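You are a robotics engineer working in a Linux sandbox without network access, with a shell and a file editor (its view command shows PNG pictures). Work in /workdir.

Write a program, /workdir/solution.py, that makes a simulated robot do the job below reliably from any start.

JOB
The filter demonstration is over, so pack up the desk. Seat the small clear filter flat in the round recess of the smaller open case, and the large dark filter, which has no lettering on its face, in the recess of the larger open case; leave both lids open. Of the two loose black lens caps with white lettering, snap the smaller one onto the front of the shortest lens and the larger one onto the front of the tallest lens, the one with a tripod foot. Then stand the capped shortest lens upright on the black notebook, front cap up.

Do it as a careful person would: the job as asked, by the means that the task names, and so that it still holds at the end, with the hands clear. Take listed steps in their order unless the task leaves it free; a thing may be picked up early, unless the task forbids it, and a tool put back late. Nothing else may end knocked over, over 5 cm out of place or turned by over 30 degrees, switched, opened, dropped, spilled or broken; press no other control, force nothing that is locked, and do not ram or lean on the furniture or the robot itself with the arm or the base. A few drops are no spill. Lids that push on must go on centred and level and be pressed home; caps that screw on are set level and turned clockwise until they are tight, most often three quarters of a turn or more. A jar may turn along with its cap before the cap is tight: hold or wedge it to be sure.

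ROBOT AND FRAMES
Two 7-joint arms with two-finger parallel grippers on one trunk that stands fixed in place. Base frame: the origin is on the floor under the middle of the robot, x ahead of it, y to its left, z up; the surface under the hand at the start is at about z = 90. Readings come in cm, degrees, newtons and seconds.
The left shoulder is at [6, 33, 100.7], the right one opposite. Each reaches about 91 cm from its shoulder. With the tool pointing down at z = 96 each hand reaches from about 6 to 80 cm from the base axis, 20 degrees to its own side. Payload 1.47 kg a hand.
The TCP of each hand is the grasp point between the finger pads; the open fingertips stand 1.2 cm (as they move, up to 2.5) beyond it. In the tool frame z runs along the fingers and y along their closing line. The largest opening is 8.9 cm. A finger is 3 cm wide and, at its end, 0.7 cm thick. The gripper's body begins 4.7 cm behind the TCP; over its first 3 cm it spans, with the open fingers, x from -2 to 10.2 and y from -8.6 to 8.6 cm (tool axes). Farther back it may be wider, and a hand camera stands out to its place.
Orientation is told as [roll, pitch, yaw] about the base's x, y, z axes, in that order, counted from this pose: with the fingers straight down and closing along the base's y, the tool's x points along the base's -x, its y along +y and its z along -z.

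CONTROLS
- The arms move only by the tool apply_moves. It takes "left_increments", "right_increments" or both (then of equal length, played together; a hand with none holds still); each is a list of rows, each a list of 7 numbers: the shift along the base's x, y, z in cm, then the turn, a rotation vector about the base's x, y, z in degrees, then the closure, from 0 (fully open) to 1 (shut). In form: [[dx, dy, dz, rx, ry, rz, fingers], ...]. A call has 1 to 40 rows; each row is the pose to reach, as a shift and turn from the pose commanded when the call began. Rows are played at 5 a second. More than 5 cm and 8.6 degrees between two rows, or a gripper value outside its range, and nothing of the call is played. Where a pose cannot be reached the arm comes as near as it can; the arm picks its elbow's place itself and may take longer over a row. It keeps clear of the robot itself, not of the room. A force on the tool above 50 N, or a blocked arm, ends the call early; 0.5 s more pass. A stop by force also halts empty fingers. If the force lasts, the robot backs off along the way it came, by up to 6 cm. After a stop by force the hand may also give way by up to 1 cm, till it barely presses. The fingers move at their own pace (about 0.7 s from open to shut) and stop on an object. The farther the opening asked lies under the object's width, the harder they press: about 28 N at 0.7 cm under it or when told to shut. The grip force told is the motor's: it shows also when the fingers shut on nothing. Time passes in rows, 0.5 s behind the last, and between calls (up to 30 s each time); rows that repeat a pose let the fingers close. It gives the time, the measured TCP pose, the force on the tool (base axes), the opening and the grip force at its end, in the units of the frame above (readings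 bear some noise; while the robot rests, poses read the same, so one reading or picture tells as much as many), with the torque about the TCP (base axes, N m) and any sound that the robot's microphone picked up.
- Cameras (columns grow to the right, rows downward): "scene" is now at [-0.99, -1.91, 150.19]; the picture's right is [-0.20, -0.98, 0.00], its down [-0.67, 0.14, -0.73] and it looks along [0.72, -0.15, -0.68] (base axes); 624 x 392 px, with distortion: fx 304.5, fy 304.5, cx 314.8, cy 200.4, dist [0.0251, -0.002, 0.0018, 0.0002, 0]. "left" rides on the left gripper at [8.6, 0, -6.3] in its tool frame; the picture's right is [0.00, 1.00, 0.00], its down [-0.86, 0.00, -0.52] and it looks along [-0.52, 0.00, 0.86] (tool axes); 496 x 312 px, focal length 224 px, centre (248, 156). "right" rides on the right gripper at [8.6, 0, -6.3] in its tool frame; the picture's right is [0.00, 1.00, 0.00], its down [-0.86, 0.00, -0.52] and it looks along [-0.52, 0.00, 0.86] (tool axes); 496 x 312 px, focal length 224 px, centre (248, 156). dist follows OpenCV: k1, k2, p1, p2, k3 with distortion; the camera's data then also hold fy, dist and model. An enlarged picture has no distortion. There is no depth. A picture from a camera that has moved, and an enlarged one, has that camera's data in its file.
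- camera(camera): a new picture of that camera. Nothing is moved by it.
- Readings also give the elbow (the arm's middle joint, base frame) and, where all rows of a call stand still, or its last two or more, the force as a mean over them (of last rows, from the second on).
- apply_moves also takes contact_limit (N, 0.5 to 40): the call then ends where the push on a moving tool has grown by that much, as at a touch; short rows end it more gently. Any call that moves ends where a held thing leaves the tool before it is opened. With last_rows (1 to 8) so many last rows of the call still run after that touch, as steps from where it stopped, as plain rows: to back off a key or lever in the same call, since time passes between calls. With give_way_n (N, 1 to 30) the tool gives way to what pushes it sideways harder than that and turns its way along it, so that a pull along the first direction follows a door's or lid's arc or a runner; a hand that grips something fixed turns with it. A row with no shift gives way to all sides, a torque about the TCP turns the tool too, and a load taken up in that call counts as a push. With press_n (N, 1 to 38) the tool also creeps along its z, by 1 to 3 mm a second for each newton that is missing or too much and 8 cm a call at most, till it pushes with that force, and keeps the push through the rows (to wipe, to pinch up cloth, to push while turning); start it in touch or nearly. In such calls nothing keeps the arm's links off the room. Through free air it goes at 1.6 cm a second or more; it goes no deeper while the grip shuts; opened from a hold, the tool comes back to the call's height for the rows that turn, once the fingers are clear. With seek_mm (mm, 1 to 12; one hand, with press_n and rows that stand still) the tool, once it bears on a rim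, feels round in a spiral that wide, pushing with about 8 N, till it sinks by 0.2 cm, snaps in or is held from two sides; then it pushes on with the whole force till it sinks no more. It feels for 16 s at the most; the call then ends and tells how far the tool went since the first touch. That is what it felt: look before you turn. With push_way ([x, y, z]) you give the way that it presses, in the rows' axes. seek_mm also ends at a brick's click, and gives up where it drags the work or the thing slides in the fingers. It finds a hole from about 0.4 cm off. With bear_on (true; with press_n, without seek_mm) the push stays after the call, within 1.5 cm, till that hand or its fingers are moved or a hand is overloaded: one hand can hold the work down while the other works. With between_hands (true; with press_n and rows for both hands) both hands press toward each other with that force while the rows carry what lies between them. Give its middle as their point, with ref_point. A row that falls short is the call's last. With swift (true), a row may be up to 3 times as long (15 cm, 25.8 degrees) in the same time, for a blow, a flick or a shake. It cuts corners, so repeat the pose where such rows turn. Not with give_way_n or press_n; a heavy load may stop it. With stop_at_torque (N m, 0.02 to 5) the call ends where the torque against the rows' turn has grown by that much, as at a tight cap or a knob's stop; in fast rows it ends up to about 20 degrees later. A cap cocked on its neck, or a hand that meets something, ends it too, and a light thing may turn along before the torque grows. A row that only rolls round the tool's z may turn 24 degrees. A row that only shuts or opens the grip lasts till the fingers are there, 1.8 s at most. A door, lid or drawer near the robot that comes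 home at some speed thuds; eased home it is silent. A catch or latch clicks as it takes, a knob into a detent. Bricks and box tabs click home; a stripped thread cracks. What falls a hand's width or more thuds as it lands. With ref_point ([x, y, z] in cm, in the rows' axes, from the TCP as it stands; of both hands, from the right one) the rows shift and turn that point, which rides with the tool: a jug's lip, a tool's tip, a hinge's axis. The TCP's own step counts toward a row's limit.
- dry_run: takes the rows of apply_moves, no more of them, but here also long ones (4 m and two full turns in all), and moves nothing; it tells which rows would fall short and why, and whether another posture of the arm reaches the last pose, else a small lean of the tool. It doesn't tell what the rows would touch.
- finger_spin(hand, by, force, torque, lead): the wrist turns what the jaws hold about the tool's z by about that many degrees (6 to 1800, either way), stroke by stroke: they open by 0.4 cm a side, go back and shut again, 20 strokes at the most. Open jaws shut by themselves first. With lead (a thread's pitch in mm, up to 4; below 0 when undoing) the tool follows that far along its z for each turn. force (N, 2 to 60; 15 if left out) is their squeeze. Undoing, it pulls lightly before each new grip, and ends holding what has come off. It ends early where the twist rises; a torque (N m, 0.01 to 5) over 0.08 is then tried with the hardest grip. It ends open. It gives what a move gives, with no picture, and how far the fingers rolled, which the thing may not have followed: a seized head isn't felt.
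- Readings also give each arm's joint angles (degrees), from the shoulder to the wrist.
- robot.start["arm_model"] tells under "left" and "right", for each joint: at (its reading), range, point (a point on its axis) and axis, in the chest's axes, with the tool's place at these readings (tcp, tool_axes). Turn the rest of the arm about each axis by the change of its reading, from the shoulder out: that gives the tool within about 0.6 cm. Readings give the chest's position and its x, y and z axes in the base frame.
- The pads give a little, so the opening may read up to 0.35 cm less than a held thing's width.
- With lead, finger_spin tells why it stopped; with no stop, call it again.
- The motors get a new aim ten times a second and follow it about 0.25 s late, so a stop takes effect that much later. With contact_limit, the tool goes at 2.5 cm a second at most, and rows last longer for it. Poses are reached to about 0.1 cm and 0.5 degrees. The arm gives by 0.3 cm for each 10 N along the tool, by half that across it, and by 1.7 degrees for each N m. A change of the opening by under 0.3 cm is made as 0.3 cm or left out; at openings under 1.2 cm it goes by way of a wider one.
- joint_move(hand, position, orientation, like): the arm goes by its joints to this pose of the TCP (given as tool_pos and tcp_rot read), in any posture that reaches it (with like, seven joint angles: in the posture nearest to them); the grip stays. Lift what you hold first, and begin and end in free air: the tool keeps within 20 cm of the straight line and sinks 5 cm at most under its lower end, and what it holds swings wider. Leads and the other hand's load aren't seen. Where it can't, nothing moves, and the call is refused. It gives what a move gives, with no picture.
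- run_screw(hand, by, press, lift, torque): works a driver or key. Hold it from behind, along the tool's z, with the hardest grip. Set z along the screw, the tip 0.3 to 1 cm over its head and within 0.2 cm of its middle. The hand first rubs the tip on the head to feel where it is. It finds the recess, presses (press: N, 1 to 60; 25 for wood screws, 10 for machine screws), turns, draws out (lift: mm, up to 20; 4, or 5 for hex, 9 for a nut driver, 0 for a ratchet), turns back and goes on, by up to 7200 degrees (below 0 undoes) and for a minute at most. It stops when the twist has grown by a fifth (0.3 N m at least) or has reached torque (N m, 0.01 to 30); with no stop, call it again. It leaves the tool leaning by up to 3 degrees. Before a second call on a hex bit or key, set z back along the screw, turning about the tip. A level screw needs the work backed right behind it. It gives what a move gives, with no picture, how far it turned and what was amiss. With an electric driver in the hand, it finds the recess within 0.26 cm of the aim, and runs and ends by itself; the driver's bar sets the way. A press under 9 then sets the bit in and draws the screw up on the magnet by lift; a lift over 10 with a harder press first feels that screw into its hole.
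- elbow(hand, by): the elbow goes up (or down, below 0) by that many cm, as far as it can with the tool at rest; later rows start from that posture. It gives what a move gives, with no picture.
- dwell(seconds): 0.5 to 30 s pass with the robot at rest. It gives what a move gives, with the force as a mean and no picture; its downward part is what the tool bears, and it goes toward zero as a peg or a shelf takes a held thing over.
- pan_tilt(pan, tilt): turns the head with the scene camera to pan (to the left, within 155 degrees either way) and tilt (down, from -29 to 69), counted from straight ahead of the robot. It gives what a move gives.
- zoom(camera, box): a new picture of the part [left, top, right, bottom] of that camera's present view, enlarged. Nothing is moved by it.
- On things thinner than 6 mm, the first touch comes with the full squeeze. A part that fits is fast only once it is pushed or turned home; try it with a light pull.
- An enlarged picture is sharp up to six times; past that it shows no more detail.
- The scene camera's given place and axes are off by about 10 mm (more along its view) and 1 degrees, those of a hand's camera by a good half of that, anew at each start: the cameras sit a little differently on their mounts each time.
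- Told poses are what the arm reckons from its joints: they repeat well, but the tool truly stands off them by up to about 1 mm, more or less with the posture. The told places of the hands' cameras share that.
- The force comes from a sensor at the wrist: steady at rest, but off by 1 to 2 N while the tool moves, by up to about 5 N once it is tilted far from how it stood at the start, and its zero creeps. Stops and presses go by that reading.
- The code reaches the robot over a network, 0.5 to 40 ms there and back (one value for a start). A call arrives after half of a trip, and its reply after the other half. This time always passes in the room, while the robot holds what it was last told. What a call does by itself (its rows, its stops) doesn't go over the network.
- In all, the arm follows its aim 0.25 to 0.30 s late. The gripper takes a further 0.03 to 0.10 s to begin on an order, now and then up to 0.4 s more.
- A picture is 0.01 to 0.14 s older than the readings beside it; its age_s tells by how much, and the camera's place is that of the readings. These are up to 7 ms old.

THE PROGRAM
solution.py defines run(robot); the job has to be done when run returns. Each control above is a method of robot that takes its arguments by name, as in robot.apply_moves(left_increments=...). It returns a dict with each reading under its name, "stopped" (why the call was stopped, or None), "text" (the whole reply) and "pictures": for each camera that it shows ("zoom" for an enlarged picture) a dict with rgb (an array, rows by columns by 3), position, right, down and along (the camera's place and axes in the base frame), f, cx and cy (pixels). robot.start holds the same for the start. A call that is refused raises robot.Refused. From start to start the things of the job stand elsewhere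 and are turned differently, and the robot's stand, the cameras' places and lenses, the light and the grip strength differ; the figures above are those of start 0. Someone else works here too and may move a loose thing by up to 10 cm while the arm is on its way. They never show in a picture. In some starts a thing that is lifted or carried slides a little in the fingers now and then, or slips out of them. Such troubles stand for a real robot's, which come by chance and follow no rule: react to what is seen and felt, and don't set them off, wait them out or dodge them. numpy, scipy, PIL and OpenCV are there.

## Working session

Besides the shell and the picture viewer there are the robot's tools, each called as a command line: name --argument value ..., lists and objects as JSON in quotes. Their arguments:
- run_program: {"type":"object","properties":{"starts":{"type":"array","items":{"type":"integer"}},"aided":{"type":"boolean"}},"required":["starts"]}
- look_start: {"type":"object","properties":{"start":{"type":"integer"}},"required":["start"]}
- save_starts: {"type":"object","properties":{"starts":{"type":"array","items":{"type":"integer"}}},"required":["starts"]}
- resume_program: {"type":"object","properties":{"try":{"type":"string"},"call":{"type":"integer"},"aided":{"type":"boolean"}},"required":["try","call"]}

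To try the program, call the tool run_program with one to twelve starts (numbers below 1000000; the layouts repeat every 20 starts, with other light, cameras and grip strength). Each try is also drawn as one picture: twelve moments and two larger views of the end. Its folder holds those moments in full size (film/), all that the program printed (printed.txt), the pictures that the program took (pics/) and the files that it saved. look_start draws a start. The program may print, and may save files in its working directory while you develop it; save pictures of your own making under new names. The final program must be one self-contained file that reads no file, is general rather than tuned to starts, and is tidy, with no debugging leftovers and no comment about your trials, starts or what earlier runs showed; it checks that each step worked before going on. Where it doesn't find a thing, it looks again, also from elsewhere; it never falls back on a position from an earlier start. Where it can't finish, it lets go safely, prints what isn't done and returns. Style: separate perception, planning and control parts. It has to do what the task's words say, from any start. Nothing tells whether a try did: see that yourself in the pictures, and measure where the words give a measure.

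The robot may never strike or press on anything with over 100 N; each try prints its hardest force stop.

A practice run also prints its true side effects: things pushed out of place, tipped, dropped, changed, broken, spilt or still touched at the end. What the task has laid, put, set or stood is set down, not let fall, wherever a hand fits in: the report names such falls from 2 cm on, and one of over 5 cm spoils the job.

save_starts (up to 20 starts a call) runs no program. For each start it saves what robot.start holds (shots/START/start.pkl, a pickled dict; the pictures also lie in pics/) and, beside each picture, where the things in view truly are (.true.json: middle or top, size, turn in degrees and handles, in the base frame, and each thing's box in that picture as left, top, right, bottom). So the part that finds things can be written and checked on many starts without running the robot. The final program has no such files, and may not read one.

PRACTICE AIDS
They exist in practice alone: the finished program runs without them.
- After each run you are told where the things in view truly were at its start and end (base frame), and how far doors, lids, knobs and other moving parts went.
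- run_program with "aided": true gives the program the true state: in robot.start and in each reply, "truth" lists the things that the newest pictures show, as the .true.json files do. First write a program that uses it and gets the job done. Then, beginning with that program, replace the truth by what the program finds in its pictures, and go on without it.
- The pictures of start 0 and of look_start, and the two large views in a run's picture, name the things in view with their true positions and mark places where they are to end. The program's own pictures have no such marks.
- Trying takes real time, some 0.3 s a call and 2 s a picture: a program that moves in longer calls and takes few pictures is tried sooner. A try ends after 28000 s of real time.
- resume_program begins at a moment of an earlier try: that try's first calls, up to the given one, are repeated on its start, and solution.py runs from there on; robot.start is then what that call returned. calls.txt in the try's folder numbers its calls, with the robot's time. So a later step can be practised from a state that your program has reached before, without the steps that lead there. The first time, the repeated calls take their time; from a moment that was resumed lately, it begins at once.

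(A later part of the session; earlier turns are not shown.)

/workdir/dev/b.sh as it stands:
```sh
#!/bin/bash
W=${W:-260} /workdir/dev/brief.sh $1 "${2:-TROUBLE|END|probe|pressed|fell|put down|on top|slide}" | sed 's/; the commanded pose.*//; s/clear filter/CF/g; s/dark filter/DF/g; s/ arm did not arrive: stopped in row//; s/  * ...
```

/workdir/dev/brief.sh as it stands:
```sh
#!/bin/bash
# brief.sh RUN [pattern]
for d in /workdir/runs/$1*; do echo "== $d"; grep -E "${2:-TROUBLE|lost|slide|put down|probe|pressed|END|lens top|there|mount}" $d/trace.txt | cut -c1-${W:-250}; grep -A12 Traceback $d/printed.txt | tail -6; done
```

run_program --starts '[226,223,1030,1031,1032,1033,1034,1035,1036,1037,1038,1039]' --aided true

```text
start 226: the program ran to its end; ended at 995 s after 646 calls; force stops 0; side effects: none; picture: runs/049_start226/film.png
truly, at the start (base frame, cm): 58mm UV filter middle [39.4, 10.6, 90.3], turned 168.0 degrees; 58mm UV filter case top [62.4, 14.8, 90.3], turned 168.0 degrees; 77mm polarizing filter middle [39.0, -8.0, 90.2], turned -90.0 degrees; 77mm polarizing filter case top [54.0, -8.0, 90.3], turned 90.0 degrees; standard prime lens middle [48.0, -21.0, 93.6], turned -90.0 degrees; telephoto zoom lens middle [52.0, 20.0, 101.5], turned -90.0 degrees; standard prime rear cap middle [48.0, -21.0, 90.7], turned -90.0 degrees; notebook middle [52.0, -38.0, 90.6], turned -90.0 degrees; telephoto lens focus ring middle [52.0, 20.0, 107.3], turned to 0.0 degrees (shut 0.0, open 110.0); telephoto lens zoom ring middle [52.0, 20.0, 102.5], turned to 0.0 degrees (shut 0.0, open 80.0); tripod collar middle [52.0, 18.6, 97.2], turned to 0.0 degrees (shut 0.0, open 90.0); standard lens focus ring middle [48.0, -21.0,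 94.9], turned to 0.0 degrees (shut 0.0, open 110.0); standard prime front cap middle [37.0, -24.0, 90.4], turned -90.0 degrees; telephoto zoom front cap middle [38.0, 20.0, 90.4], turned -90.0 degrees; 77mm polarizer ring middle [39.0, -8.0, 90.6], turned to -0.0 degrees (shut 0.0, open 360.0); telephoto zoom rear cap middle [52.0, 20.0, 90.7], turned -90.0 degrees
truly, at the end (base frame, cm): 58mm UV filter middle [65.4, 14.6, 90.7], turned 138.0 degrees; 58mm UV filter case top [65.3, 14.7, 90.3], turned 168.0 degrees; 77mm polarizing filter middle [53.9, -8.1, 90.5], turned -90.0 degrees; 77mm polarizing filter case top [54.0, -8.0, 90.3], turned 90.0 degrees; standard prime lens middle [52.4, -37.9, 94.9], turned -92.0 degrees; telephoto zoom lens middle [52.1, 19.9, 101.5], turned -90.0 degrees; standard prime rear cap middle [52.4, -37.9, 92.0], turned -92.0 degrees; notebook middle [52.0, -38.0, 90.6], turned -90.0 degrees
truly, parts that move: telephoto lens focus ring turns from 0 (shut) to 110 (open) degrees: 0 at the start, 0 to 0 on the way, 0 at the end; telephoto lens zoom ring turns from 0 (shut) to 80 (open) degrees: 0 at the start, 0 to 0 on the way, 0 at the end; tripod collar turns from 0 (shut) to 90 (open) degrees: 0 at the start, 0 to 0 on the way, 0 at the end; standard lens focus ring turns from 0 (shut) to 110 (open) degrees: 0 at the start, 0 to 0 on the way, 0 at the end; 77mm polarizer ring turns from 0 (shut) to 360 (open) degrees: -0 at the start, -0.2 to 0.1 on the way, 0.1 at the end; 77mm polarizing filter case lid turns from 0 (shut) to 175 (open) degrees: 175 at the start, 175 to 175 on the way, 175 at the end; 58mm UV filter case lid turns from 0 (shut) to 175 (open) degrees: 175 at the start, 175 to 175 on the way, 175 at the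 end; 58mm neutral density filter case lid turns from 0 (shut) to 175 (open) degrees: -0 at the start, -0 to -0 on the way, -0 at the end
cpu 29 pics 92

start 223: the program ran to its end; ended at 893 s after 561 calls; force stops 0; side effects: none; picture: runs/049_start223/film.png
truly, at the start (base frame, cm): 58mm UV filter middle [37.3, 16.5, 90.3], turned -123.0 degrees; 58mm UV filter case top [59.4, 16.4, 90.3], turned -141.0 degrees; 77mm polarizing filter middle [44.0, 7.0, 90.2], turned -90.0 degrees; 77mm polarizing filter case top [59.0, 7.3, 90.9], turned 90.0 degrees; standard prime lens middle [53.0, -6.0, 93.6], turned -90.0 degrees; telephoto zoom lens middle [57.0, 35.0, 101.5], turned -90.0 degrees; standard prime rear cap middle [53.0, -6.0, 90.7], turned -90.0 degrees; notebook middle [57.0, -23.0, 90.6], turned -90.0 degrees; telephoto lens focus ring middle [57.0, 35.0, 107.3], turned to 0.0 degrees (shut 0.0, open 110.0); telephoto lens zoom ring middle [57.0, 35.0, 102.5], turned to 0.0 degrees (shut 0.0, open 80.0); tripod collar middle [57.0, 33.6, 97.2], turned to 0.0 degrees (shut 0.0, open 90.0); standard prime front cap middle [42.0, -9.0, 90.4], turned -90.0 degrees; telephoto zoom front cap middle [43.0, 35.0, 90.4], turned -90.0 degrees; standard lens focus ring middle [53.0, -6.0, 94.9], turned to 0.0 degrees (shut 0.0, open 110.0); 58mm UV filter case lid middle [54.4, 22.5, 90.5], turned to 175.0 degrees (shut 0.0, open 175.0); 77mm polarizer ring middle [44.0, 7.0, 90.6], turned to -0.0 degrees (shut 0.0, open 360.0)
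truly, at the end (base frame, cm): 58mm UV filter middle [59.5, 16.4, 90.7], turned -123.0 degrees; 58mm UV filter case top [59.4, 16.4, 90.3], turned -140.0 degrees; 77mm polarizing filter middle [58.3, 5.6, 90.6], turned -44.0 degrees; 77mm polarizing filter case top [58.4, 5.7, 90.3], turned 90.0 degrees; standard prime lens middle [57.1, -23.1, 94.9], turned -89.0 degrees; telephoto zoom lens middle [57.0, 34.9, 101.5], turned -90.0 degrees; standard prime rear cap middle [57.1, -23.1, 92.0], turned -89.0 degrees; notebook middle [57.0, -23.0, 90.6], turned -90.0 degrees
truly, parts that move: telephoto lens focus ring turns from 0 (shut) to 110 (open) degrees: 0 at the start, 0 to 0 on the way, 0 at the end; telephoto lens zoom ring turns from 0 (shut) to 80 (open) degrees: 0 at the start, 0 to 0 on the way, 0 at the end; tripod collar turns from 0 (shut) to 90 (open) degrees: 0 at the start, 0 to 0 on the way, 0 at the end; standard lens focus ring turns from 0 (shut) to 110 (open) degrees: 0 at the start, 0 to 0 on the way, 0 at the end; 58mm UV filter case lid turns from 0 (shut) to 175 (open) degrees: 175 at the start, 175 to 175 on the way, 175 at the end; 77mm polarizer ring turns from 0 (shut) to 360 (open) degrees: -0 at the start, -0.1 to -0 on the way, -0.1 at the end; 77mm polarizing filter case lid turns from 0 (shut) to 175 (open) degrees: 175 at the start, 175 to 175 on the way, 175 at the end; 58mm polarizing filter case lid turns from 0 (shut) to 175 (open) degrees: -0 at the start, -0 to -0 on the way, -0 at the end
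cpu 27 pics 88

start 1030: the program ran to its end; ended at 937 s after 596 calls; force stops 0; side effects: none; picture: runs/049_start1030/film.png
truly, at the start (base frame, cm): 58mm UV filter middle [33.0, 0.8, 90.3], turned -57.0 degrees; 58mm UV filter case top [57.1, 13.2, 90.3], turned -34.0 degrees; 77mm polarizing filter middle [34.0, -8.0, 90.2], turned -90.0 degrees; 77mm polarizing filter case top [49.0, -8.0, 90.3], turned 90.0 degrees; standard prime lens middle [43.0, -21.0, 93.6], turned -90.0 degrees; telephoto zoom lens middle [47.0, 20.0, 101.5], turned -90.0 degrees; standard prime rear cap middle [43.0, -21.0, 90.7], turned -90.0 degrees; notebook middle [46.9, -39.2, 90.6], turned 168.0 degrees; telephoto lens focus ring middle [47.0, 20.0, 107.3], turned to 0.0 degrees (shut 0.0, open 110.0); telephoto lens zoom ring middle [47.0, 20.0, 102.5], turned to 0.0 degrees (shut 0.0, open 80.0); tripod collar middle [47.0, 18.6, 97.2], turned to 0.0 degrees (shut 0.0, open 90.0); telephoto zoom front cap middle [33.0, 20.0, 90.4], turned -90.0 degrees; telephoto zoom rear cap middle [47.0, 20.0, 90.7], turned -90.0 degrees; 58mm UV filter case lid middle [52.7, 6.6, 90.5], turned to 175.0 degrees (shut 0.0, open 175.0); 58mm UV filter case middle [57.1, 13.2, 90.4], turned -34.0 degrees; 77mm polarizer ring middle [34.0, -8.0, 90.6], turned to -0.0 degrees (shut 0.0, open 360.0)
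truly, at the end (base frame, cm): 58mm UV filter middle [60.0, 13.2, 90.7], turned 14.0 degrees; 58mm UV filter case top [60.0, 13.1, 90.3], turned -34.0 degrees; 77mm polarizing filter middle [49.0, -8.1, 90.5], turned -102.0 degrees; 77mm polarizing filter case top [49.0, -8.1, 90.3], turned 90.0 degrees; standard prime lens middle [46.8, -39.0, 94.9], turned -87.0 degrees; telephoto zoom lens middle [47.1, 20.0, 101.5], turned -90.0 degrees; standard prime rear cap middle [46.8, -39.0, 92.0], turned -87.0 degrees; notebook middle [46.9, -39.2, 90.6], turned 168.0 degrees
truly, parts that move: telephoto lens focus ring turns from 0 (shut) to 110 (open) degrees: 0 at the start, 0 to 0 on the way, 0 at the end; telephoto lens zoom ring turns from 0 (shut) to 80 (open) degrees: 0 at the start, 0 to 0 on the way, 0 at the end; tripod collar turns from 0 (shut) to 90 (open) degrees: 0 at the start, 0 to 0 on the way, 0 at the end; 58mm UV filter case lid turns from 0 (shut) to 175 (open) degrees: 175 at the start, 175 to 175 on the way, 175 at the end; 77mm polarizer ring turns from 0 (shut) to 360 (open) degrees: -0 at the start, -0.8 to -0 on the way, -0.8 at the end; standard lens focus ring turns from 0 (shut) to 110 (open) degrees: 0 at the start, 0 to 0 on the way, 0 at the end; wide lens focus ring turns from 0 (shut) to 110 (open) degrees: 0 at the start, 0 to 0 on the way, 0 at the end; 77mm polarizing filter case lid turns from 0 (shut) to 175 (open) degrees: 175 at the start, 175 to 175 on the way, 175 at the end
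cpu 31 pics 86

start 1031: the program ran to its end; ended at 1025 s after 661 calls; force stops 0; side effects: none; picture: runs/049_start1031/film.png
truly, at the start (base frame, cm): 58mm UV filter middle [42.2, -8.2, 90.3], turned -135.0 degrees; 58mm UV filter case top [40.3, 7.6, 90.3], turned 36.0 degrees; 77mm polarizing filter middle [44.0, -8.0, 90.9], turned -90.0 degrees; 77mm polarizing filter case top [59.0, -8.0, 90.3], turned 90.0 degrees; standard prime lens middle [53.0, -21.0, 93.6], turned -90.0 degrees; telephoto zoom lens middle [57.0, 20.0, 101.5], turned -90.0 degrees; standard prime rear cap middle [53.0, -21.0, 90.7], turned -90.0 degrees; notebook middle [57.0, -38.0, 90.6], turned -90.0 degrees; telephoto lens focus ring middle [57.0, 20.0, 107.3], turned to 0.0 degrees (shut 0.0, open 110.0); 58mm UV filter case middle [40.3, 7.6, 90.4], turned 36.0 degrees; telephoto lens zoom ring middle [57.0, 20.0, 102.5], turned to 0.0 degrees (shut 0.0, open 80.0); 58mm UV filter case lid middle [44.9, 1.2, 90.5], turned to 175.0 degrees (shut 0.0, open 175.0); standard lens focus ring middle [53.0, -21.0, 94.9], turned to 0.0 degrees (shut 0.0, open 110.0); standard prime front cap middle [42.0, -24.0, 90.4], turned -90.0 degrees; telephoto zoom front cap middle [43.0, 20.0, 90.4], turned -90.0 degrees; 77mm polarizer ring middle [44.0, -8.0, 91.3], turned to -0.0 degrees (shut 0.0, open 360.0)
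truly, at the end (base frame, cm): 58mm UV filter middle [40.3, 7.5, 90.7], turned -80.0 degrees; 58mm UV filter case top [40.3, 7.6, 90.3], turned 36.0 degrees; 77mm polarizing filter middle [59.0, -8.1, 90.5], turned -79.0 degrees; 77mm polarizing filter case top [59.0, -8.0, 90.3], turned 90.0 degrees; standard prime lens middle [57.2, -38.1, 94.9], turned -87.0 degrees; telephoto zoom lens middle [57.0, 20.0, 101.5], turned -90.0 degrees; standard prime rear cap middle [57.2, -38.1, 92.0], turned -87.0 degrees; notebook middle [57.0, -38.0, 90.6], turned -90.0 degrees
truly, parts that move: telephoto lens focus ring turns from 0 (shut) to 110 (open) degrees: 0 at the start, 0 to 0 on the way, 0 at the end; telephoto lens zoom ring turns from 0 (shut) to 80 (open) degrees: 0 at the start, 0 to 0 on the way, 0 at the end; 58mm UV filter case lid turns from 0 (shut) to 175 (open) degrees: 175 at the start, 175 to 175 on the way, 175 at the end; standard lens focus ring turns from 0 (shut) to 110 (open) degrees: 0 at the start, 0 to 0.2 on the way, 0.2 at the end; 77mm polarizer ring turns from 0 (shut) to 360 (open) degrees: -0 at the start, -0.1 to -0 on the way, -0.1 at the end; tripod collar turns from 0 (shut) to 90 (open) degrees: 0 at the start, 0 to 0 on the way, 0 at the end; 77mm polarizing filter case lid turns from 0 (shut) to 175 (open) degrees: 175 at the start, 175 to 175 on the way, 175 at the end; 58mm polarizing filter case lid turns from 0 (shut) to 175 (open) degrees: -0 at the start, -0 to -0 on the way, -0 at the end
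cpu 20 pics 103

start 1032: the program ran to its end; ended at 1612 s after 984 calls; force stops 0; side effects: none; picture: runs/049_start1032/film.png
truly, at the start (base frame, cm): 58mm UV filter middle [48.7, -1.8, 90.3], turned -75.0 degrees; 58mm UV filter case top [42.2, 7.9, 90.3], turned 84.0 degrees; 77mm polarizing filter middle [49.0, -8.0, 90.6], turned -90.0 degrees; 77mm polarizing filter case top [64.0, -8.0, 90.3], turned 90.0 degrees; standard prime lens middle [58.0, -21.0, 93.6], turned -90.0 degrees; telephoto zoom lens middle [62.0, 20.0, 101.5], turned -90.0 degrees; standard prime rear cap middle [58.0, -21.0, 90.7], turned -90.0 degrees; notebook middle [62.0, -38.0, 90.6], turned -90.0 degrees; telephoto lens focus ring middle [62.0, 20.0, 107.3], turned to 0.0 degrees (shut 0.0, open 110.0); 58mm UV filter case middle [42.2, 7.9, 90.4], turned 84.0 degrees; telephoto lens zoom ring middle [62.0, 20.0, 102.5], turned to 0.0 degrees (shut 0.0, open 80.0); telephoto zoom front cap middle [48.0, 20.0, 90.4], turned -90.0 degrees; 58mm UV filter case lid middle [50.0, 7.1, 90.5], turned to 175.0 degrees (shut 0.0, open 175.0); tripod collar middle [62.0, 18.6, 97.2], turned to 0.0 degrees (shut 0.0, open 90.0)
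truly, at the end (base frame, cm): 58mm UV filter middle [42.2, 7.9, 90.7], turned -72.0 degrees; 58mm UV filter case top [42.2, 7.9, 90.3], turned 84.0 degrees; 77mm polarizing filter middle [48.9, -6.1, 90.2], turned -81.0 degrees; 77mm polarizing filter case top [64.0, -8.0, 90.3], turned 90.0 degrees; standard prime lens middle [62.2, -38.0, 94.9], turned -89.0 degrees; telephoto zoom lens middle [61.8, 20.3, 101.5], turned -91.0 degrees; standard prime rear cap middle [62.2, -38.0, 92.0], turned -89.0 degrees; notebook middle [62.0, -38.0, 90.6], turned -90.0 degrees
truly, parts that move: telephoto lens focus ring turns from 0 (shut) to 110 (open) degrees: 0 at the start, 0 to 0 on the way, 0 at the end; telephoto lens zoom ring turns from 0 (shut) to 80 (open) degrees: 0 at the start, 0 to 0 on the way, 0 at the end; 58mm UV filter case lid turns from 0 (shut) to 175 (open) degrees: 175 at the start, 175 to 175 on the way, 175 at the end; tripod collar turns from 0 (shut) to 90 (open) degrees: 0 at the start, 0 to 0 on the way, 0 at the end; standard lens focus ring turns from 0 (shut) to 110 (open) degrees: 0 at the start, 0 to 0 on the way, 0 at the end; 77mm polarizer ring turns from 0 (shut) to 360 (open) degrees: 0 at the start, -13.3 to 0 on the way, -12.8 at the end; 77mm polarizing filter case lid turns from 0 (shut) to 175 (open) degrees: 175 at the start, 175 to 175 on the way, 175 at the end; 58mm neutral density filter case lid turns from 0 (shut) to 175 (open) degrees: -0 at the start, -0 to -0 on the way, -0 at the end
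Not done: putting the dark filter on the large case; the dark filter has slipped.
Not done: putting the large cap on the tall lens; the left hand finds no clear way.
cpu 49 pics 200

start 1033: the program ran to its end; ended at 1506 s after 955 calls; force stops 0; side effects: none; picture: runs/049_start1033/film.png
truly, at the start (base frame, cm): 58mm UV filter middle [36.7, 8.2, 90.3], turned 56.0 degrees; 58mm UV filter case top [55.4, 24.2, 90.3], turned -98.0 degrees; 77mm polarizing filter middle [39.2, 6.9, 90.9], turned -90.0 degrees; 77mm polarizing filter case top [54.0, 7.0, 90.3], turned 90.0 degrees; standard prime lens middle [48.0, -6.0, 93.6], turned -90.0 degrees; telephoto zoom lens middle [52.0, 35.0, 101.5], turned -90.0 degrees; standard prime rear cap middle [48.0, -6.0, 90.7], turned -90.0 degrees; notebook middle [52.4, -24.1, 90.6], turned 17.0 degrees; standard lens focus ring middle [48.0, -6.0, 94.9], turned to 0.0 degrees (shut 0.0, open 110.0); standard prime front cap middle [37.0, -9.0, 90.4], turned -90.0 degrees; 77mm polarizer ring middle [39.2, 6.9, 91.3], turned to -0.0 degrees (shut 0.0, open 360.0); telephoto lens focus ring middle [52.0, 35.0, 107.3], turned to 0.0 degrees (shut 0.0, open 110.0); 77mm polarizing filter case middle [54.0, 7.0, 90.4], turned 90.0 degrees; telephoto lens zoom ring middle [52.0, 35.0, 102.5], turned to 0.0 degrees (shut 0.0, open 80.0); 77mm polarizing filter case lid middle [63.8, 7.0, 90.6], turned to 175.0 degrees (shut 0.0, open 175.0)
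truly, at the end (base frame, cm): 58mm UV filter middle [57.0, 20.4, 90.7], turned 67.0 degrees; 58mm UV filter case top [57.0, 20.4, 90.3], turned -99.0 degrees; 77mm polarizing filter middle [54.0, 7.0, 90.5], turned -63.0 degrees; 77mm polarizing filter case top [54.0, 7.0, 90.3], turned 90.0 degrees; standard prime lens middle [52.9, -23.9, 94.9], turned -98.0 degrees; telephoto zoom lens middle [52.0, 35.0, 101.5], turned -90.0 degrees; standard prime rear cap middle [52.9, -23.9, 92.0], turned -98.0 degrees; notebook middle [52.4, -24.1, 90.6], turned 17.0 degrees
truly, parts that move: standard lens focus ring turns from 0 (shut) to 110 (open) degrees: 0 at the start, 0 to 0 on the way, 0 at the end; 77mm polarizer ring turns from 0 (shut) to 360 (open) degrees: -0 at the start, -1.6 to -0 on the way, -1.6 at the end; telephoto lens focus ring turns from 0 (shut) to 110 (open) degrees: 0 at the start, 0 to 0 on the way, 0 at the end; telephoto lens zoom ring turns from 0 (shut) to 80 (open) degrees: 0 at the start, 0 to 0 on the way, 0 at the end; 77mm polarizing filter case lid turns from 0 (shut) to 175 (open) degrees: 175 at the start, 175 to 175 on the way, 175 at the end; tripod collar turns from 0 (shut) to 90 (open) degrees: 0 at the start, 0 to 0 on the way, 0 at the end; 58mm UV filter case lid turns from 0 (shut) to 175 (open) degrees: 175 at the start, 175 to 175 on the way, 175 at the end; 58mm neutral density filter case lid turns from 0 (shut) to 175 (open) degrees: -0 at the start, -0 to -0 on the way, -0 at the end
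cpu 32 pics 160

start 1034: the program ran to its end; ended at 770 s after 502 calls; force stops 0; side effects: none; picture: runs/049_start1034/film.png
truly, at the start (base frame, cm): 58mm UV filter middle [28.5, 3.8, 90.3], turned 115.0 degrees; 58mm UV filter case top [66.1, 9.7, 90.3], turned 48.0 degrees; 77mm polarizing filter middle [34.0, -13.0, 90.2], turned -90.0 degrees; 77mm polarizing filter case top [49.0, -13.0, 90.3], turned 90.0 degrees; standard prime lens middle [43.0, -26.0, 93.6], turned -90.0 degrees; telephoto zoom lens middle [47.0, 15.0, 101.5], turned -90.0 degrees; standard prime rear cap middle [43.0, -26.0, 90.7], turned -90.0 degrees; notebook middle [47.0, -43.0, 90.6], turned -90.0 degrees; telephoto lens focus ring middle [47.0, 15.0, 107.3], turned to 0.0 degrees (shut 0.0, open 110.0); telephoto lens zoom ring middle [47.0, 15.0, 102.5], turned to 0.0 degrees (shut 0.0, open 80.0); standard lens focus ring middle [43.0, -26.0, 94.9], turned to 0.0 degrees (shut 0.0, open 110.0); tripod collar middle [47.0, 13.6, 97.2], turned to 0.0 degrees (shut 0.0, open 90.0); 77mm polarizer ring middle [34.0, -13.0, 90.6], turned to -0.0 degrees (shut 0.0, open 360.0); standard prime front cap middle [32.0, -29.0, 90.4], turned -90.0 degrees; telephoto zoom front cap middle [33.0, 15.0, 90.4], turned -90.0 degrees; telephoto zoom rear cap middle [47.0, 15.0, 90.7], turned -90.0 degrees
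truly, at the end (base frame, cm): 58mm UV filter middle [66.2, 9.7, 90.7], turned 117.0 degrees; 58mm UV filter case top [66.1, 9.7, 90.3], turned 48.0 degrees; 77mm polarizing filter middle [49.1, -13.0, 90.5], turned -91.0 degrees; 77mm polarizing filter case top [49.1, -13.0, 90.3], turned 90.0 degrees; standard prime lens middle [47.3, -43.0, 94.9], turned -95.0 degrees; telephoto zoom lens middle [47.0, 15.0, 101.5], turned -90.0 degrees; standard prime rear cap middle [47.3, -43.0, 92.0], turned -95.0 degrees; notebook middle [47.0, -43.0, 90.6], turned -90.0 degrees
truly, parts that move: telephoto lens focus ring turns from 0 (shut) to 110 (open) degrees: 0 at the start, 0 to 0 on the way, 0 at the end; telephoto lens zoom ring turns from 0 (shut) to 80 (open) degrees: 0 at the start, 0 to 0 on the way, 0 at the end; standard lens focus ring turns from 0 (shut) to 110 (open) degrees: 0 at the start, 0 to 0 on the way, 0 at the end; tripod collar turns from 0 (shut) to 90 (open) degrees: 0 at the start, 0 to 0 on the way, 0 at the end; 77mm polarizer ring turns from 0 (shut) to 360 (open) degrees: -0 at the start, -0.1 to -0 on the way, -0.1 at the end; 77mm polarizing filter case lid turns from 0 (shut) to 175 (open) degrees: 175 at the start, 175 to 175 on the way, 175 at the end; 58mm neutral density filter case lid turns from 0 (shut) to 175 (open) degrees: -0 at the start, -0 to -0 on the way, -0 at the end; 58mm UV filter case lid turns from 0 (shut) to 175 (open) degrees: 175 at the start, 175 to 175 on the way, 175 at the end
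cpu 15 pics 72

start 1035: the program ran to its end; ended at 990 s after 643 calls; force stops 0; side effects: none; picture: runs/049_start1035/film.png
truly, at the start (base frame, cm): 58mm UV filter middle [35.6, 24.3, 90.3], turned 82.0 degrees; 58mm UV filter case top [36.3, 14.8, 90.7], turned -10.0 degrees; 77mm polarizing filter middle [33.9, 6.9, 90.9], turned -90.0 degrees; 77mm polarizing filter case top [49.0, 7.0, 90.3], turned 90.0 degrees; standard prime lens middle [43.0, -6.0, 93.6], turned -90.0 degrees; telephoto zoom lens middle [47.0, 35.0, 101.5], turned -90.0 degrees; standard prime rear cap middle [43.0, -6.0, 90.7], turned -90.0 degrees; notebook middle [45.2, -24.5, 90.6], turned 84.0 degrees; telephoto lens focus ring middle [47.0, 35.0, 107.3], turned to 0.0 degrees (shut 0.0, open 110.0); telephoto lens zoom ring middle [47.0, 35.0, 102.5], turned to 0.0 degrees (shut 0.0, open 80.0); tripod collar middle [47.0, 33.6, 97.2], turned to 0.0 degrees (shut 0.0, open 90.0); standard lens focus ring middle [43.0, -6.0, 94.9], turned to 0.0 degrees (shut 0.0, open 110.0); telephoto zoom front cap middle [33.0, 35.0, 90.4], turned -90.0 degrees; standard prime front cap middle [32.0, -9.0, 90.4], turned -90.0 degrees; 58mm UV filter case middle [36.3, 14.8, 90.7], turned -10.0 degrees; 77mm polarizer ring middle [34.0, 6.9, 91.3], turned to -0.0 degrees (shut 0.0, open 360.0)
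truly, at the end (base frame, cm): 58mm UV filter middle [36.3, 14.7, 90.7], turned 29.0 degrees; 58mm UV filter case top [36.3, 14.7, 90.3], turned -11.0 degrees; 77mm polarizing filter middle [49.0, 7.0, 90.6], turned 9.0 degrees; 77mm polarizing filter case top [49.0, 7.1, 90.3], turned 90.0 degrees; standard prime lens middle [45.3, -24.3, 94.9], turned -94.0 degrees; telephoto zoom lens middle [47.1, 34.9, 101.5], turned -90.0 degrees; standard prime rear cap middle [45.3, -24.3, 92.0], turned -94.0 degrees; notebook middle [45.2, -24.5, 90.6], turned 84.0 degrees
truly, parts that move: telephoto lens focus ring turns from 0 (shut) to 110 (open) degrees: 0 at the start, 0 to 0 on the way, 0 at the end; telephoto lens zoom ring turns from 0 (shut) to 80 (open) degrees: 0 at the start, 0 to 0 on the way, 0 at the end; tripod collar turns from 0 (shut) to 90 (open) degrees: 0 at the start, 0 to 0 on the way, 0 at the end; standard lens focus ring turns from 0 (shut) to 110 (open) degrees: 0 at the start, 0 to 0 on the way, 0 at the end; 77mm polarizer ring turns from 0 (shut) to 360 (open) degrees: -0 at the start, -5.1 to -0 on the way, -5.1 at the end; 58mm UV filter case lid turns from 0 (shut) to 175 (open) degrees: 175 at the start, 175 to 175 on the way, 175 at the end; wide lens focus ring turns from 0 (shut) to 110 (open) degrees: 0 at the start, 0 to 0 on the way, 0 at the end; 77mm polarizing filter case lid turns from 0 (shut) to 175 (open) degrees: 175 at the start, 175 to 175 on the way, 175 at the end
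cpu 20 pics 99

start 1036: the program ran to its end; ended at 1180 s after 749 calls; force stops 0; side effects: none; picture: runs/049_start1036/film.png
truly, at the start (base frame, cm): 58mm UV filter middle [36.8, -8.5, 90.3], turned 44.0 degrees; 58mm UV filter case top [62.5, 2.9, 90.7], turned -16.0 degrees; 77mm polarizing filter middle [39.2, -8.0, 90.9], turned -89.0 degrees; 77mm polarizing filter case top [54.0, -8.1, 90.9], turned 90.0 degrees; standard prime lens middle [48.0, -21.0, 93.6], turned -90.0 degrees; telephoto zoom lens middle [52.0, 20.0, 101.5], turned -90.0 degrees; standard prime rear cap middle [48.0, -21.0, 90.7], turned -90.0 degrees; notebook middle [52.0, -38.0, 90.6], turned -90.0 degrees; telephoto lens focus ring middle [52.0, 20.0, 107.3], turned to 0.0 degrees (shut 0.0, open 110.0); telephoto lens zoom ring middle [52.0, 20.0, 102.5], turned to 0.0 degrees (shut 0.0, open 80.0); tripod collar middle [52.0, 18.6, 97.2], turned to 0.0 degrees (shut 0.0, open 90.0); telephoto zoom front cap middle [38.0, 20.0, 90.4], turned -90.0 degrees; telephoto zoom rear cap middle [52.0, 20.0, 90.7], turned -90.0 degrees; 77mm polarizer ring middle [39.2, -8.0, 91.3], turned to 0.0 degrees (shut 0.0, open 360.0); 77mm polarizing filter case middle [54.0, -8.1, 90.9], turned 90.0 degrees; 58mm UV filter case middle [62.5, 3.0, 90.7], turned -16.0 degrees
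truly, at the end (base frame, cm): 58mm UV filter middle [62.4, 5.9, 90.7], turned 37.0 degrees; 58mm UV filter case top [62.4, 5.9, 90.3], turned -15.0 degrees; 77mm polarizing filter middle [54.0, -12.4, 90.5], turned -98.0 degrees; 77mm polarizing filter case top [54.0, -12.4, 90.3], turned 89.0 degrees; standard prime lens middle [52.2, -38.1, 94.9], turned -100.0 degrees; telephoto zoom lens middle [52.0, 20.0, 101.5], turned -90.0 degrees; standard prime rear cap middle [52.2, -38.1, 92.0], turned -100.0 degrees; notebook middle [52.0, -38.0, 90.6], turned -90.0 degrees
truly, parts that move: telephoto lens focus ring turns from 0 (shut) to 110 (open) degrees: 0 at the start, 0 to 0 on the way, 0 at the end; telephoto lens zoom ring turns from 0 (shut) to 80 (open) degrees: 0 at the start, 0 to 0 on the way, 0 at the end; tripod collar turns from 0 (shut) to 90 (open) degrees: 0 at the start, 0 to 0 on the way, 0 at the end; 77mm polarizer ring turns from 0 (shut) to 360 (open) degrees: 0 at the start, -3.6 to 0 on the way, -3.4 at the end; standard lens focus ring turns from 0 (shut) to 110 (open) degrees: 0 at the start, 0 to 0 on the way, 0 at the end; 58mm UV filter case lid turns from 0 (shut) to 175 (open) degrees: 175 at the start, 175 to 175 on the way, 175 at the end; 77mm polarizing filter case lid turns from 0 (shut) to 175 (open) degrees: 175 at the start, 175 to 175 on the way, 175 at the end; 58mm polarizing filter case lid turns from 0 (shut) to 175 (open) degrees: -0 at the start, -0 to -0 on the way, -0 at the end
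cpu 30 pics 118

start 1037: the program ran to its end; ended at 728 s after 490 calls; force stops 0; side effects: none; picture: runs/049_start1037/film.png
truly, at the start (base frame, cm): 58mm UV filter middle [45.8, -3.6, 90.3], turned 108.0 degrees; 58mm UV filter case top [60.2, 2.2, 90.3], turned -146.0 degrees; 77mm polarizing filter middle [39.0, -8.0, 90.2], turned -90.0 degrees; 77mm polarizing filter case top [54.0, -8.0, 90.3], turned 90.0 degrees; standard prime lens middle [48.0, -21.0, 93.6], turned -90.0 degrees; telephoto zoom lens middle [52.0, 20.0, 101.5], turned -90.0 degrees; standard prime rear cap middle [48.0, -21.0, 90.7], turned -90.0 degrees; notebook middle [52.0, -38.0, 90.6], turned -90.0 degrees; telephoto lens focus ring middle [52.0, 20.0, 107.3], turned to 0.0 degrees (shut 0.0, open 110.0); telephoto lens zoom ring middle [52.0, 20.0, 102.5], turned to 0.0 degrees (shut 0.0, open 80.0); tripod collar middle [52.0, 18.6, 97.2], turned to 0.0 degrees (shut 0.0, open 90.0); telephoto zoom front cap middle [38.0, 20.0, 90.4], turned -90.0 degrees; 77mm polarizer ring middle [39.0, -8.0, 90.6], turned to -0.0 degrees (shut 0.0, open 360.0); 58mm UV filter case lid middle [55.8, 8.7, 90.5], turned to 175.0 degrees (shut 0.0, open 175.0); telephoto zoom rear cap middle [52.0, 20.0, 90.7], turned -90.0 degrees; 77mm polarizing filter case middle [54.0, -8.0, 90.4], turned 90.0 degrees
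truly, at the end (base frame, cm): 58mm UV filter middle [60.2, 2.2, 90.7], turned 76.0 degrees; 58mm UV filter case top [60.2, 2.2, 90.3], turned -146.0 degrees; 77mm polarizing filter middle [54.0, -8.0, 90.5], turned -90.0 degrees; 77mm polarizing filter case top [54.0, -8.1, 90.3], turned 90.0 degrees; standard prime lens middle [52.2, -38.5, 94.9], turned -93.0 degrees; telephoto zoom lens middle [52.1, 20.0, 101.5], turned -90.0 degrees; standard prime rear cap middle [52.2, -38.5, 92.0], turned -93.0 degrees; notebook middle [52.0, -38.0, 90.6], turned -90.0 degrees
truly, parts that move: telephoto lens focus ring turns from 0 (shut) to 110 (open) degrees: 0 at the start, 0 to 0 on the way, 0 at the end; telephoto lens zoom ring turns from 0 (shut) to 80 (open) degrees: 0 at the start, 0 to 0 on the way, 0 at the end; tripod collar turns from 0 (shut) to 90 (open) degrees: 0 at the start, 0 to 0 on the way, 0 at the end; 77mm polarizer ring turns from 0 (shut) to 360 (open) degrees: -0 at the start, -0 to 0.1 on the way, 0 at the end; 58mm UV filter case lid turns from 0 (shut) to 175 (open) degrees: 175 at the start, 175 to 175 on the way, 175 at the end; standard lens focus ring turns from 0 (shut) to 110 (open) degrees: 0 at the start, 0 to 0 on the way, 0 at the end; 77mm polarizing filter case lid turns from 0 (shut) to 175 (open) degrees: 175 at the start, 175 to 175 on the way, 175 at the end; 58mm neutral density filter case lid turns from 0 (shut) to 175 (open) degrees: -0 at the start, -0 to -0 on the way, -0 at the end
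cpu 15 pics 74

start 1038: the program ran to its end; ended at 1065 s after 663 calls; force stops 0; side effects: none; picture: runs/049_start1038/film.png
truly, at the start (base frame, cm): 58mm UV filter middle [42.0, 0.7, 90.3], turned -147.0 degrees; 58mm UV filter case top [64.4, -5.5, 90.3], turned -176.0 degrees; 77mm polarizing filter middle [39.0, -13.0, 90.2], turned -90.0 degrees; 77mm polarizing filter case top [54.0, -12.8, 90.6], turned 91.0 degrees; standard prime lens middle [48.0, -26.0, 93.6], turned -90.0 degrees; telephoto zoom lens middle [52.0, 15.0, 101.5], turned -90.0 degrees; standard prime rear cap middle [48.0, -26.0, 90.7], turned -90.0 degrees; notebook middle [52.0, -43.0, 90.6], turned -90.0 degrees; telephoto lens focus ring middle [52.0, 15.0, 107.3], turned to 0.0 degrees (shut 0.0, open 110.0); telephoto lens zoom ring middle [52.0, 15.0, 102.5], turned to 0.0 degrees (shut 0.0, open 80.0); tripod collar middle [52.0, 13.6, 97.2], turned to 0.0 degrees (shut 0.0, open 90.0); standard lens focus ring middle [48.0, -26.0, 94.9], turned to 0.0 degrees (shut 0.0, open 110.0); telephoto zoom front cap middle [38.0, 15.0, 90.4], turned -90.0 degrees; standard prime front cap middle [37.0, -29.0, 90.4], turned -90.0 degrees; 77mm polarizer ring middle [39.0, -13.0, 90.6], turned to -0.0 degrees (shut 0.0, open 360.0); telephoto zoom rear cap middle [52.0, 15.0, 90.7], turned -90.0 degrees
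truly, at the end (base frame, cm): 58mm UV filter middle [64.5, -5.5, 90.7], turned -80.0 degrees; 58mm UV filter case top [64.5, -5.4, 90.3], turned -176.0 degrees; 77mm polarizing filter middle [52.6, -16.4, 90.5], turned -74.0 degrees; 77mm polarizing filter case top [52.5, -16.5, 90.3], turned 91.0 degrees; standard prime lens middle [52.3, -43.0, 94.9], turned -91.0 degrees; telephoto zoom lens middle [52.3, 15.2, 101.5], turned -90.0 degrees; standard prime rear cap middle [52.3, -43.0, 92.0], turned -91.0 degrees; notebook middle [52.0, -43.0, 90.6], turned -90.0 degrees
truly, parts that move: telephoto lens focus ring turns from 0 (shut) to 110 (open) degrees: 0 at the start, 0 to 0 on the way, 0 at the end; telephoto lens zoom ring turns from 0 (shut) to 80 (open) degrees: 0 at the start, 0 to 0 on the way, 0 at the end; tripod collar turns from 0 (shut) to 90 (open) degrees: 0 at the start, 0 to 0 on the way, 0 at the end; standard lens focus ring turns from 0 (shut) to 110 (open) degrees: 0 at the start, 0 to 0 on the way, 0 at the end; 77mm polarizer ring turns from 0 (shut) to 360 (open) degrees: -0 at the start, -0 to 5.8 on the way, 5.8 at the end; 77mm polarizing filter case lid turns from 0 (shut) to 175 (open) degrees: 175 at the start, 162.1 to 175 on the way, 175 at the end; 58mm UV filter case lid turns from 0 (shut) to 175 (open) degrees: 175 at the start, 175 to 175 on the way, 175 at the end; 58mm polarizing filter case lid turns from 0 (shut) to 175 (open) degrees: -0 at the start, -0 to -0 on the way, -0 at the end
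cpu 30 pics 112

start 1039: the program ran to its end; ended at 1157 s after 744 calls; force stops 0; side effects: none; picture: runs/049_start1039/film.png
truly, at the start (base frame, cm): 58mm UV filter middle [33.3, -1.3, 90.3], turned 156.0 degrees; 58mm UV filter case top [62.1, 4.4, 90.7], turned -55.0 degrees; 77mm polarizing filter middle [34.0, -8.0, 90.5], turned -90.0 degrees; 77mm polarizing filter case top [48.7, -8.4, 90.7], turned 92.0 degrees; standard prime lens middle [43.0, -21.0, 93.6], turned -90.0 degrees; telephoto zoom lens middle [47.0, 20.0, 101.5], turned -90.0 degrees; standard prime rear cap middle [43.0, -21.0, 90.7], turned -90.0 degrees; notebook middle [47.0, -38.0, 90.6], turned -90.0 degrees; telephoto lens focus ring middle [47.0, 20.0, 107.3], turned to 0.0 degrees (shut 0.0, open 110.0); standard lens focus ring middle [43.0, -21.0, 94.9], turned to 0.0 degrees (shut 0.0, open 110.0); telephoto lens zoom ring middle [47.0, 20.0, 102.5], turned to 0.0 degrees (shut 0.0, open 80.0); standard prime front cap middle [32.0, -24.0, 90.4], turned -90.0 degrees; 77mm polarizer ring middle [34.0, -8.0, 90.9], turned to 0.0 degrees (shut 0.0, open 360.0); 77mm polarizing filter case middle [48.7, -8.4, 90.7], turned 92.0 degrees; tripod collar middle [47.0, 18.6, 97.2], turned to 0.0 degrees (shut 0.0, open 90.0); telephoto zoom front cap middle [33.0, 20.0, 90.4], turned -90.0 degrees
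truly, at the end (base frame, cm): 58mm UV filter middle [63.7, 8.2, 90.7], turned -137.0 degrees; 58mm UV filter case top [63.7, 8.2, 90.3], turned -54.0 degrees; 77mm polarizing filter middle [48.8, -8.6, 90.6], turned -47.0 degrees; 77mm polarizing filter case top [48.9, -8.6, 90.3], turned 91.0 degrees; standard prime lens middle [47.0, -38.1, 94.9], turned -85.0 degrees; telephoto zoom lens middle [47.1, 19.9, 101.5], turned -90.0 degrees; standard prime rear cap middle [47.0, -38.1, 92.0], turned -85.0 degrees; notebook middle [47.0, -38.0, 90.6], turned -90.0 degrees
truly, parts that move: telephoto lens focus ring turns from 0 (shut) to 110 (open) degrees: 0 at the start, 0 to 0 on the way, 0 at the end; standard lens focus ring turns from 0 (shut) to 110 (open) degrees: 0 at the start, 0 to 0 on the way, 0 at the end; telephoto lens zoom ring turns from 0 (shut) to 80 (open) degrees: 0 at the start, 0 to 0 on the way, 0 at the end; 77mm polarizer ring turns from 0 (shut) to 360 (open) degrees: 0 at the start, -0.9 to 0 on the way, -0.6 at the end; tripod collar turns from 0 (shut) to 90 (open) degrees: 0 at the start, 0 to 0 on the way, 0 at the end; 77mm polarizing filter case lid turns from 0 (shut) to 175 (open) degrees: 175 at the start, 175 to 175 on the way, 175 at the end; 58mm UV filter case lid turns from 0 (shut) to 175 (open) degrees: 175 at the start, 174.9 to 175 on the way, 175 at the end; wide lens focus ring turns from 0 (shut) to 110 (open) degrees: 0 at the start, 0 to 0 on the way, 0 at the end
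cpu 27 pics 120
```

```bash
cd /workdir; W=200 dev/b.sh 049 'TROUBLE|END|fell|slide|on top|probe dark'
```

```text
== 049_start1030
249s #33 slide small case [57.1 13.2 t0 z90.0 y-34.0] [1.5 0. 0. ] [0. 0. 0.] left (merit 4.40 yaw 159 lean 15)
330s #40 slide small case [58.6 13.1 t0 z90.0 y-34.0] [1.5 0. 0. ] [ 1.4 -0. 0. ] left (merit 4.36 yaw 159 lean 0)
622s #63 probe DF 0.34 0.75 0.06
END CF: [0. 0.1 0.3] t0/0 z[90.3, 91.0] | DF: [0.1 0. 0.1] t0/0 z[90.3, 90.8] | small cap: [0. 0. 2.9] t0/0 z[97.4, 98.2] | large cap: [ 0. 0. 10.8] t0/0 z[112.0, 112.7] | sh
== 049_start1031
494s #56 TROUBLE the fingers missed the DF
618s #67 probe DF 0.37 0.74 0.03
677s #74 TROUBLE the right 3 (right hand): the held thing left the tool
677s #74 fell small cap [43.0 -24.6 t2 z90.0 y-90.0] [ 42. -24.1 90. ] [ 42. -24.1 101.7]
689s #76 on top small cap [43.0 -24.6 t0 z90.0 y-90.0] short lens None
END CF: [ 0. -0.1 0.3] t0/0 z[90.3, 91.0] | DF: [ 0. -0.1 0.1] t0/0 z[90.3, 90.8] | small cap: [0. 0. 2.9] t0/0 z[97.4, 98.2] | large cap: [ 0. 0. 10.8] t0/0 z[112.0, 112.7
== 049_start1032
217s #29 TROUBLE the right 1 (right hand): the held thing left the tool
217s #29 fell DF [48.3 -8.0 t6 z89.9 y-84.0] [48.9 -8.1 89.9] [48.9 -8.4 93.8]
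513s #58 TROUBLE the fingers missed the DF
594s #68 TROUBLE the fingers did not get down beside the DF
597s #68 TROUBLE the left arm did not arrive: out of reach
685s #78 TROUBLE the fingers did not get down beside the DF
777s #88 TROUBLE the fingers did not get down beside the DF
867s #98 TROUBLE the fingers did not get down beside the DF
963s #108 TROUBLE the left 9 (left hand): the held thing left the tool
963s #108 fell DF [60.9 -6.0 t0 z90.7 y-77.0] [61.1 -7.2 89.9] [62. -7.4 96. ]
985s #110 on top DF [60.9 -6.0 t0 z90.7 y-77.0] large case [60.71859672 -6.01907887 90.2626789 ]
1098s #123 TROUBLE the DF has slipped
1098s #123 fell DF [48.9 -6.2 t11 z89.7 y-82.0] [48.8 -5.9 89.9] [48.8 -5.9 95.5]
1098s #123 TROUBLE the right 1 (right hand): the held thing left the tool
1267s #139 TROUBLE the left hand finds no clear way
1341s #147 TROUBLE the left 6 (left hand): the held thing left the tool
1341s #147 fell large cap [61.8 20.3 t0 z112.1 y-56.0] [61.8 20.4 89.9] [ 61.8 20.4 117.3]
1352s #149 on top large cap [61.8 20.3 t0 z112.1 y-56.0] tall lens [ 62.00051848 20.24995298 111.86061168]
1375s #155 TROUBLE the left hand finds no clear way
1387s #157 on top large cap [61.8 20.3 t0 z112.1 y-56.0] tall lens [ 62.00952014 20.23383367 111.86061168]
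1410s #163 TROUBLE the left hand finds no clear way
1421s #165 on top large cap [61.8 20.3 t0 z112.1 y-56.0] tall lens [ 62.0248749 20.22948437 111.86061168]
1440s #170 TROUBLE the left hand finds no clear way
1451s #172 on top large cap [61.8 20.3 t0 z112.1 y-56.0] tall lens [ 62.01741754 20.23503506 111.86061168]
1476s #178 TROUBLE the left hand finds no clear way
1488s #180 on top large cap [61.8 20.3 t0 z112.1 y-56.0] tall lens [ 61.99725583 20.24965615 111.86061168]
1512s #186 TROUBLE the left hand finds no clear way
1524s #188 on top large cap [61.8 20.3 t0 z112.1 y-56.0] tall lens [ 62.01708729 20.23046477 111.86061168]
1543s #193 TROUBLE the left hand finds no clear way
END CF: [0. 0. 0.3] t0/0 z[90.3, 91.0] | DF: [-15.1 1.9 -0.2] t0/0 z[90.0, 90.5] | small cap: [0. 0. 2.9] t0/0 z[97.4, 98.2] | large cap: [ 0. 0. 11.] t0/0 z[112.1, 112.9] |
== 049_start1033
301s #39 slide small case [55.4 24.2 t0 z90.0 y-98.0] [ 1.6 -3.9 0. ] [0. 0. 0.] left (merit 2.77 yaw 120 lean 30)
414s #53 TROUBLE the fingers missed the CF
508s #66 TROUBLE the left 2 (left hand): the held thing left the tool
508s #66 fell CF [33.6 -1.5 t0 z90.0 y57.0] [33.4 -1.2 90. ] [33.4 -1.2 95.9]
674s #83 TROUBLE the left 8 (left hand): the held thing left the tool
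674s #83 fell CF [41.8 5.1 t0 z90.0 y72.0] [50.1 12.1 90. ] [50.1 12.1 96.1]
685s #85 on top CF [41.8 5.1 t0 z90.0 y72.0] large case None
698s #87 on top CF [41.8 5.1 t0 z90.0 y72.0] small case None
966s #113 probe DF 0.33 0.70 0.03
1029s #120 TROUBLE the right 6 (right hand): the held thing left the tool
1029s #120 fell small cap [37.4 -9.0 t0 z90.0 y-79.0] [44.5 -7.9 90. ] [ 44.5 -7.9 101.8]
1040s #122 on top small cap [37.4 -9.0 t0 z90.0 y-79.0] short lens None
1405s #147 TROUBLE the right 2 (right hand): the held thing left the tool
1405s #147 fell short lens [47.9 -3.6 t0 z90.8 y-94.0] [48.5 -5.8 90. ] [48.5 -5.8 99.7]
1416s #149 on top short lens [47.9 -3.6 t0 z90.8 y-94.0] notebook None
END CF: [0. 0. 0.3] t0/0 z[90.3, 91.0] | DF: [0. 0. 0.1] t0/0 z[90.3, 90.8] | small cap: [0. 0. 2.9] t0/0 z[97.4, 98.2] | large cap: [ 0. -0.1 10.8] t0/0 z[112.0, 112.7] | sh
== 049_start1034
463s #49 probe DF 0.30 0.68 0.04
END CF: [0.1 0. 0.3] t1/0 z[90.3, 91.2] | DF: [0. 0. 0.1] t0/0 z[90.3, 90.8] | small cap: [0. 0. 2.9] t0/0 z[97.4, 98.2] | large cap: [ 0. 0. 10.8] t0/0 z[112.0, 112.7] | sh
== 049_start1035
229s #30 TROUBLE the fingers missed the DF
263s #34 TROUBLE the left 2 (left hand): the held thing left the tool
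263s #34 fell DF [33.2 6.5 t0 z90.7 y-88.0] [33.1 6.8 90. ] [33.1 6.8 96.1]
274s #36 on top DF [33.2 6.5 t0 z90.7 y-88.0] small case None
552s #65 TROUBLE the fingers did not get down beside the DF
686s #76 probe DF 0.34 0.77 0.09
END CF: [0. 0. 0.3] t0/0 z[90.3, 91.0] | DF: [ 0. -0.1 0.2] t1/0 z[90.3, 90.9] | small cap: [0. 0. 2.9] t0/0 z[97.4, 98.2] | large cap: [ 0. 0. 10.8] t0/0 z[112.0, 112.7] |
== 049_start1036
310s #42 slide large case [54.0 -8.1 t5 z90.0 y90.0] [-0. -4.2 0. ] [0. 0. 0.] right (merit 4.40 yaw 207 lean 0)
371s #49 slide small case [62.5 3.0 t5 z90.0 y-16.0] [0. 3. 0.] [0.1 0.1 0. ] left (merit 4.10 yaw 152 lean 0)
682s #72 probe DF 0.32 0.71 0.04
860s #87 TROUBLE the left 9 (left hand): the held thing left the tool
860s #87 fell large cap [42.0 21.2 t0 z90.0 y-91.0] [43.4 20.6 90. ] [ 43.4 20.6 117.6]
869s #89 on top large cap [42.0 21.2 t0 z90.0 y-91.0] tall lens None
1052s #106 TROUBLE the right 8 (right hand): the held thing left the tool
1052s #106 fell short lens [50.5 -30.5 t0 z92.1 y-91.0] [ 52.1 -37.9 90. ] [ 52.1 -37.9 101. ]
1062s #108 on top short lens [50.5 -30.5 t0 z92.1 y-91.0] notebook [ 50.49234475 -30.48633937 97.29614766]
END CF: [ 0. -0.1 0.3] t0/0 z[90.3, 91.0] | DF: [0. 0. 0.1] t0/0 z[90.3, 90.8] | small cap: [0. 0. 2.9] t0/0 z[97.4, 98.2] | large cap: [ 0. 0. 10.8] t0/0 z[112.0, 112.7] |
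== 049_start1037
432s #51 probe DF 0.33 0.71 0.04
END CF: [0. 0. 0.3] t0/0 z[90.3, 91.0] | DF: [0. 0.1 0.1] t0/0 z[90.3, 90.8] | small cap: [0. 0. 2.9] t0/0 z[97.4, 98.2] | large cap: [ 0. 0. 10.8] t0/0 z[112.0, 112.7] | sh
== 049_start1038
165s #22 TROUBLE the tall lens could not be measured
186s #25 TROUBLE the tall lens could not be measured
305s #43 slide large case [54.0 -12.8 t4 z90.0 y91.0] [-1.6 -3.9 0. ] [0. 0. 0.] right (merit 4.29 yaw 223 lean 0)
426s #57 TROUBLE the right 2 (right hand): the held thing left the tool
426s #57 fell CF [41.9 0.6 t0 z90.0 y-145.0] [42. 0.7 90. ] [42. 0.7 95.9]
693s #83 probe DF 0.33 0.71 0.04
825s #94 TROUBLE the tall lens could not be measured
840s #97 TROUBLE the tall lens could not be measured
END CF: [0. 0. 0.3] t0/0 z[90.3, 91.0] | DF: [0.1 0.1 0.1] t0/0 z[90.3, 90.8] | small cap: [0. 0. 2.9] t0/0 z[97.4, 98.2] | large cap: [ 0. 0. 10.8] t0/0 z[112.0, 112.7] | sh
== 049_start1039
238s #34 TROUBLE the right 1 (right hand): the held thing left the tool
238s #34 fell DF [34.0 -8.2 t0 z90.0 y-89.0] [34.1 -8.2 90. ] [34. -8.4 95.7]
290s #44 slide small case [62.1 4.4 t5 z90.0 y-55.0] [1.6 3.9 0. ] [0. 0. 0.] left (merit 4.13 yaw 153 lean 0)
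540s #66 TROUBLE the right 2 (right hand): the held thing left the tool
540s #66 fell DF [33.9 -8.2 t0 z90.0 y-91.0] [34. -8.3 90. ] [34. -8.2 95.4]
652s #81 TROUBLE the right 2 (right hand): the held thing left the tool
652s #81 fell DF [48.8 -8.4 t0 z90.3 y-103.0] [48.7 -8.4 90. ] [48.8 -8.4 93. ]
665s #83 on top DF [48.8 -8.4 t0 z90.3 y-103.0] large case [48.93917102 -8.50220147 90.36795574]
842s #97 probe DF 0.35 0.78 0.08
END CF: [0. 0. 0.3] t0/0 z[90.3, 91.0] | DF: [0. 0. 0.2] t1/0 z[90.3, 90.9] | small cap: [0. 0. 2.9] t0/0 z[97.4, 98.2] | large cap: [ 0. 0. 10.8] t0/0 z[112.0, 112.7] | sh
== 049_start223
281s #42 slide large case [59.0 7.3 t5 z90.0 y90.0] [-1.1 -2.8 0. ] [0. 0. 0.] right (merit 4.01 yaw 217 lean 0)
568s #65 probe DF 0.35 0.76 0.07
END CF: [0.1 0. 0.3] t0/0 z[90.3, 91.0] | DF: [-0.1 -0.1 0.2] t1/0 z[90.3, 90.9] | small cap: [0. 0. 2.9] t0/0 z[97.4, 98.2] | large cap: [ 0. 0. 10.8] t0/0 z[112.0, 112.7] |
== 049_start226
239s #33 slide small case [62.4 14.8 t0 z90.0 y168.0] [3. 0. 0.] [0. 0. 0.] left (merit 4.09 yaw 132 lean 15)
569s #56 probe DF 0.36 0.74 0.04
626s #64 TROUBLE the right 6 (right hand): the held thing left the tool
626s #64 fell small cap [47.5 -22.4 t0 z96.3 y-92.0] [ 48. -21.1 89.9] [ 47.9 -21.1 102.1]
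635s #66 on top small cap [47.5 -22.4 t0 z96.3 y-92.0] short lens [ 47.48779173 -22.43221058 95.93825047]
END CF: [ 0.1 -0.1 0.3] t0/0 z[90.3, 91.0] | DF: [-0.1 -0.1 0.1] t0/0 z[90.3, 90.8] | small cap: [0. 0. 2.9] t0/0 z[97.4, 98.2] | large cap: [ 0. 0. 10.8] t0/0 z[112.0, 112.7
```

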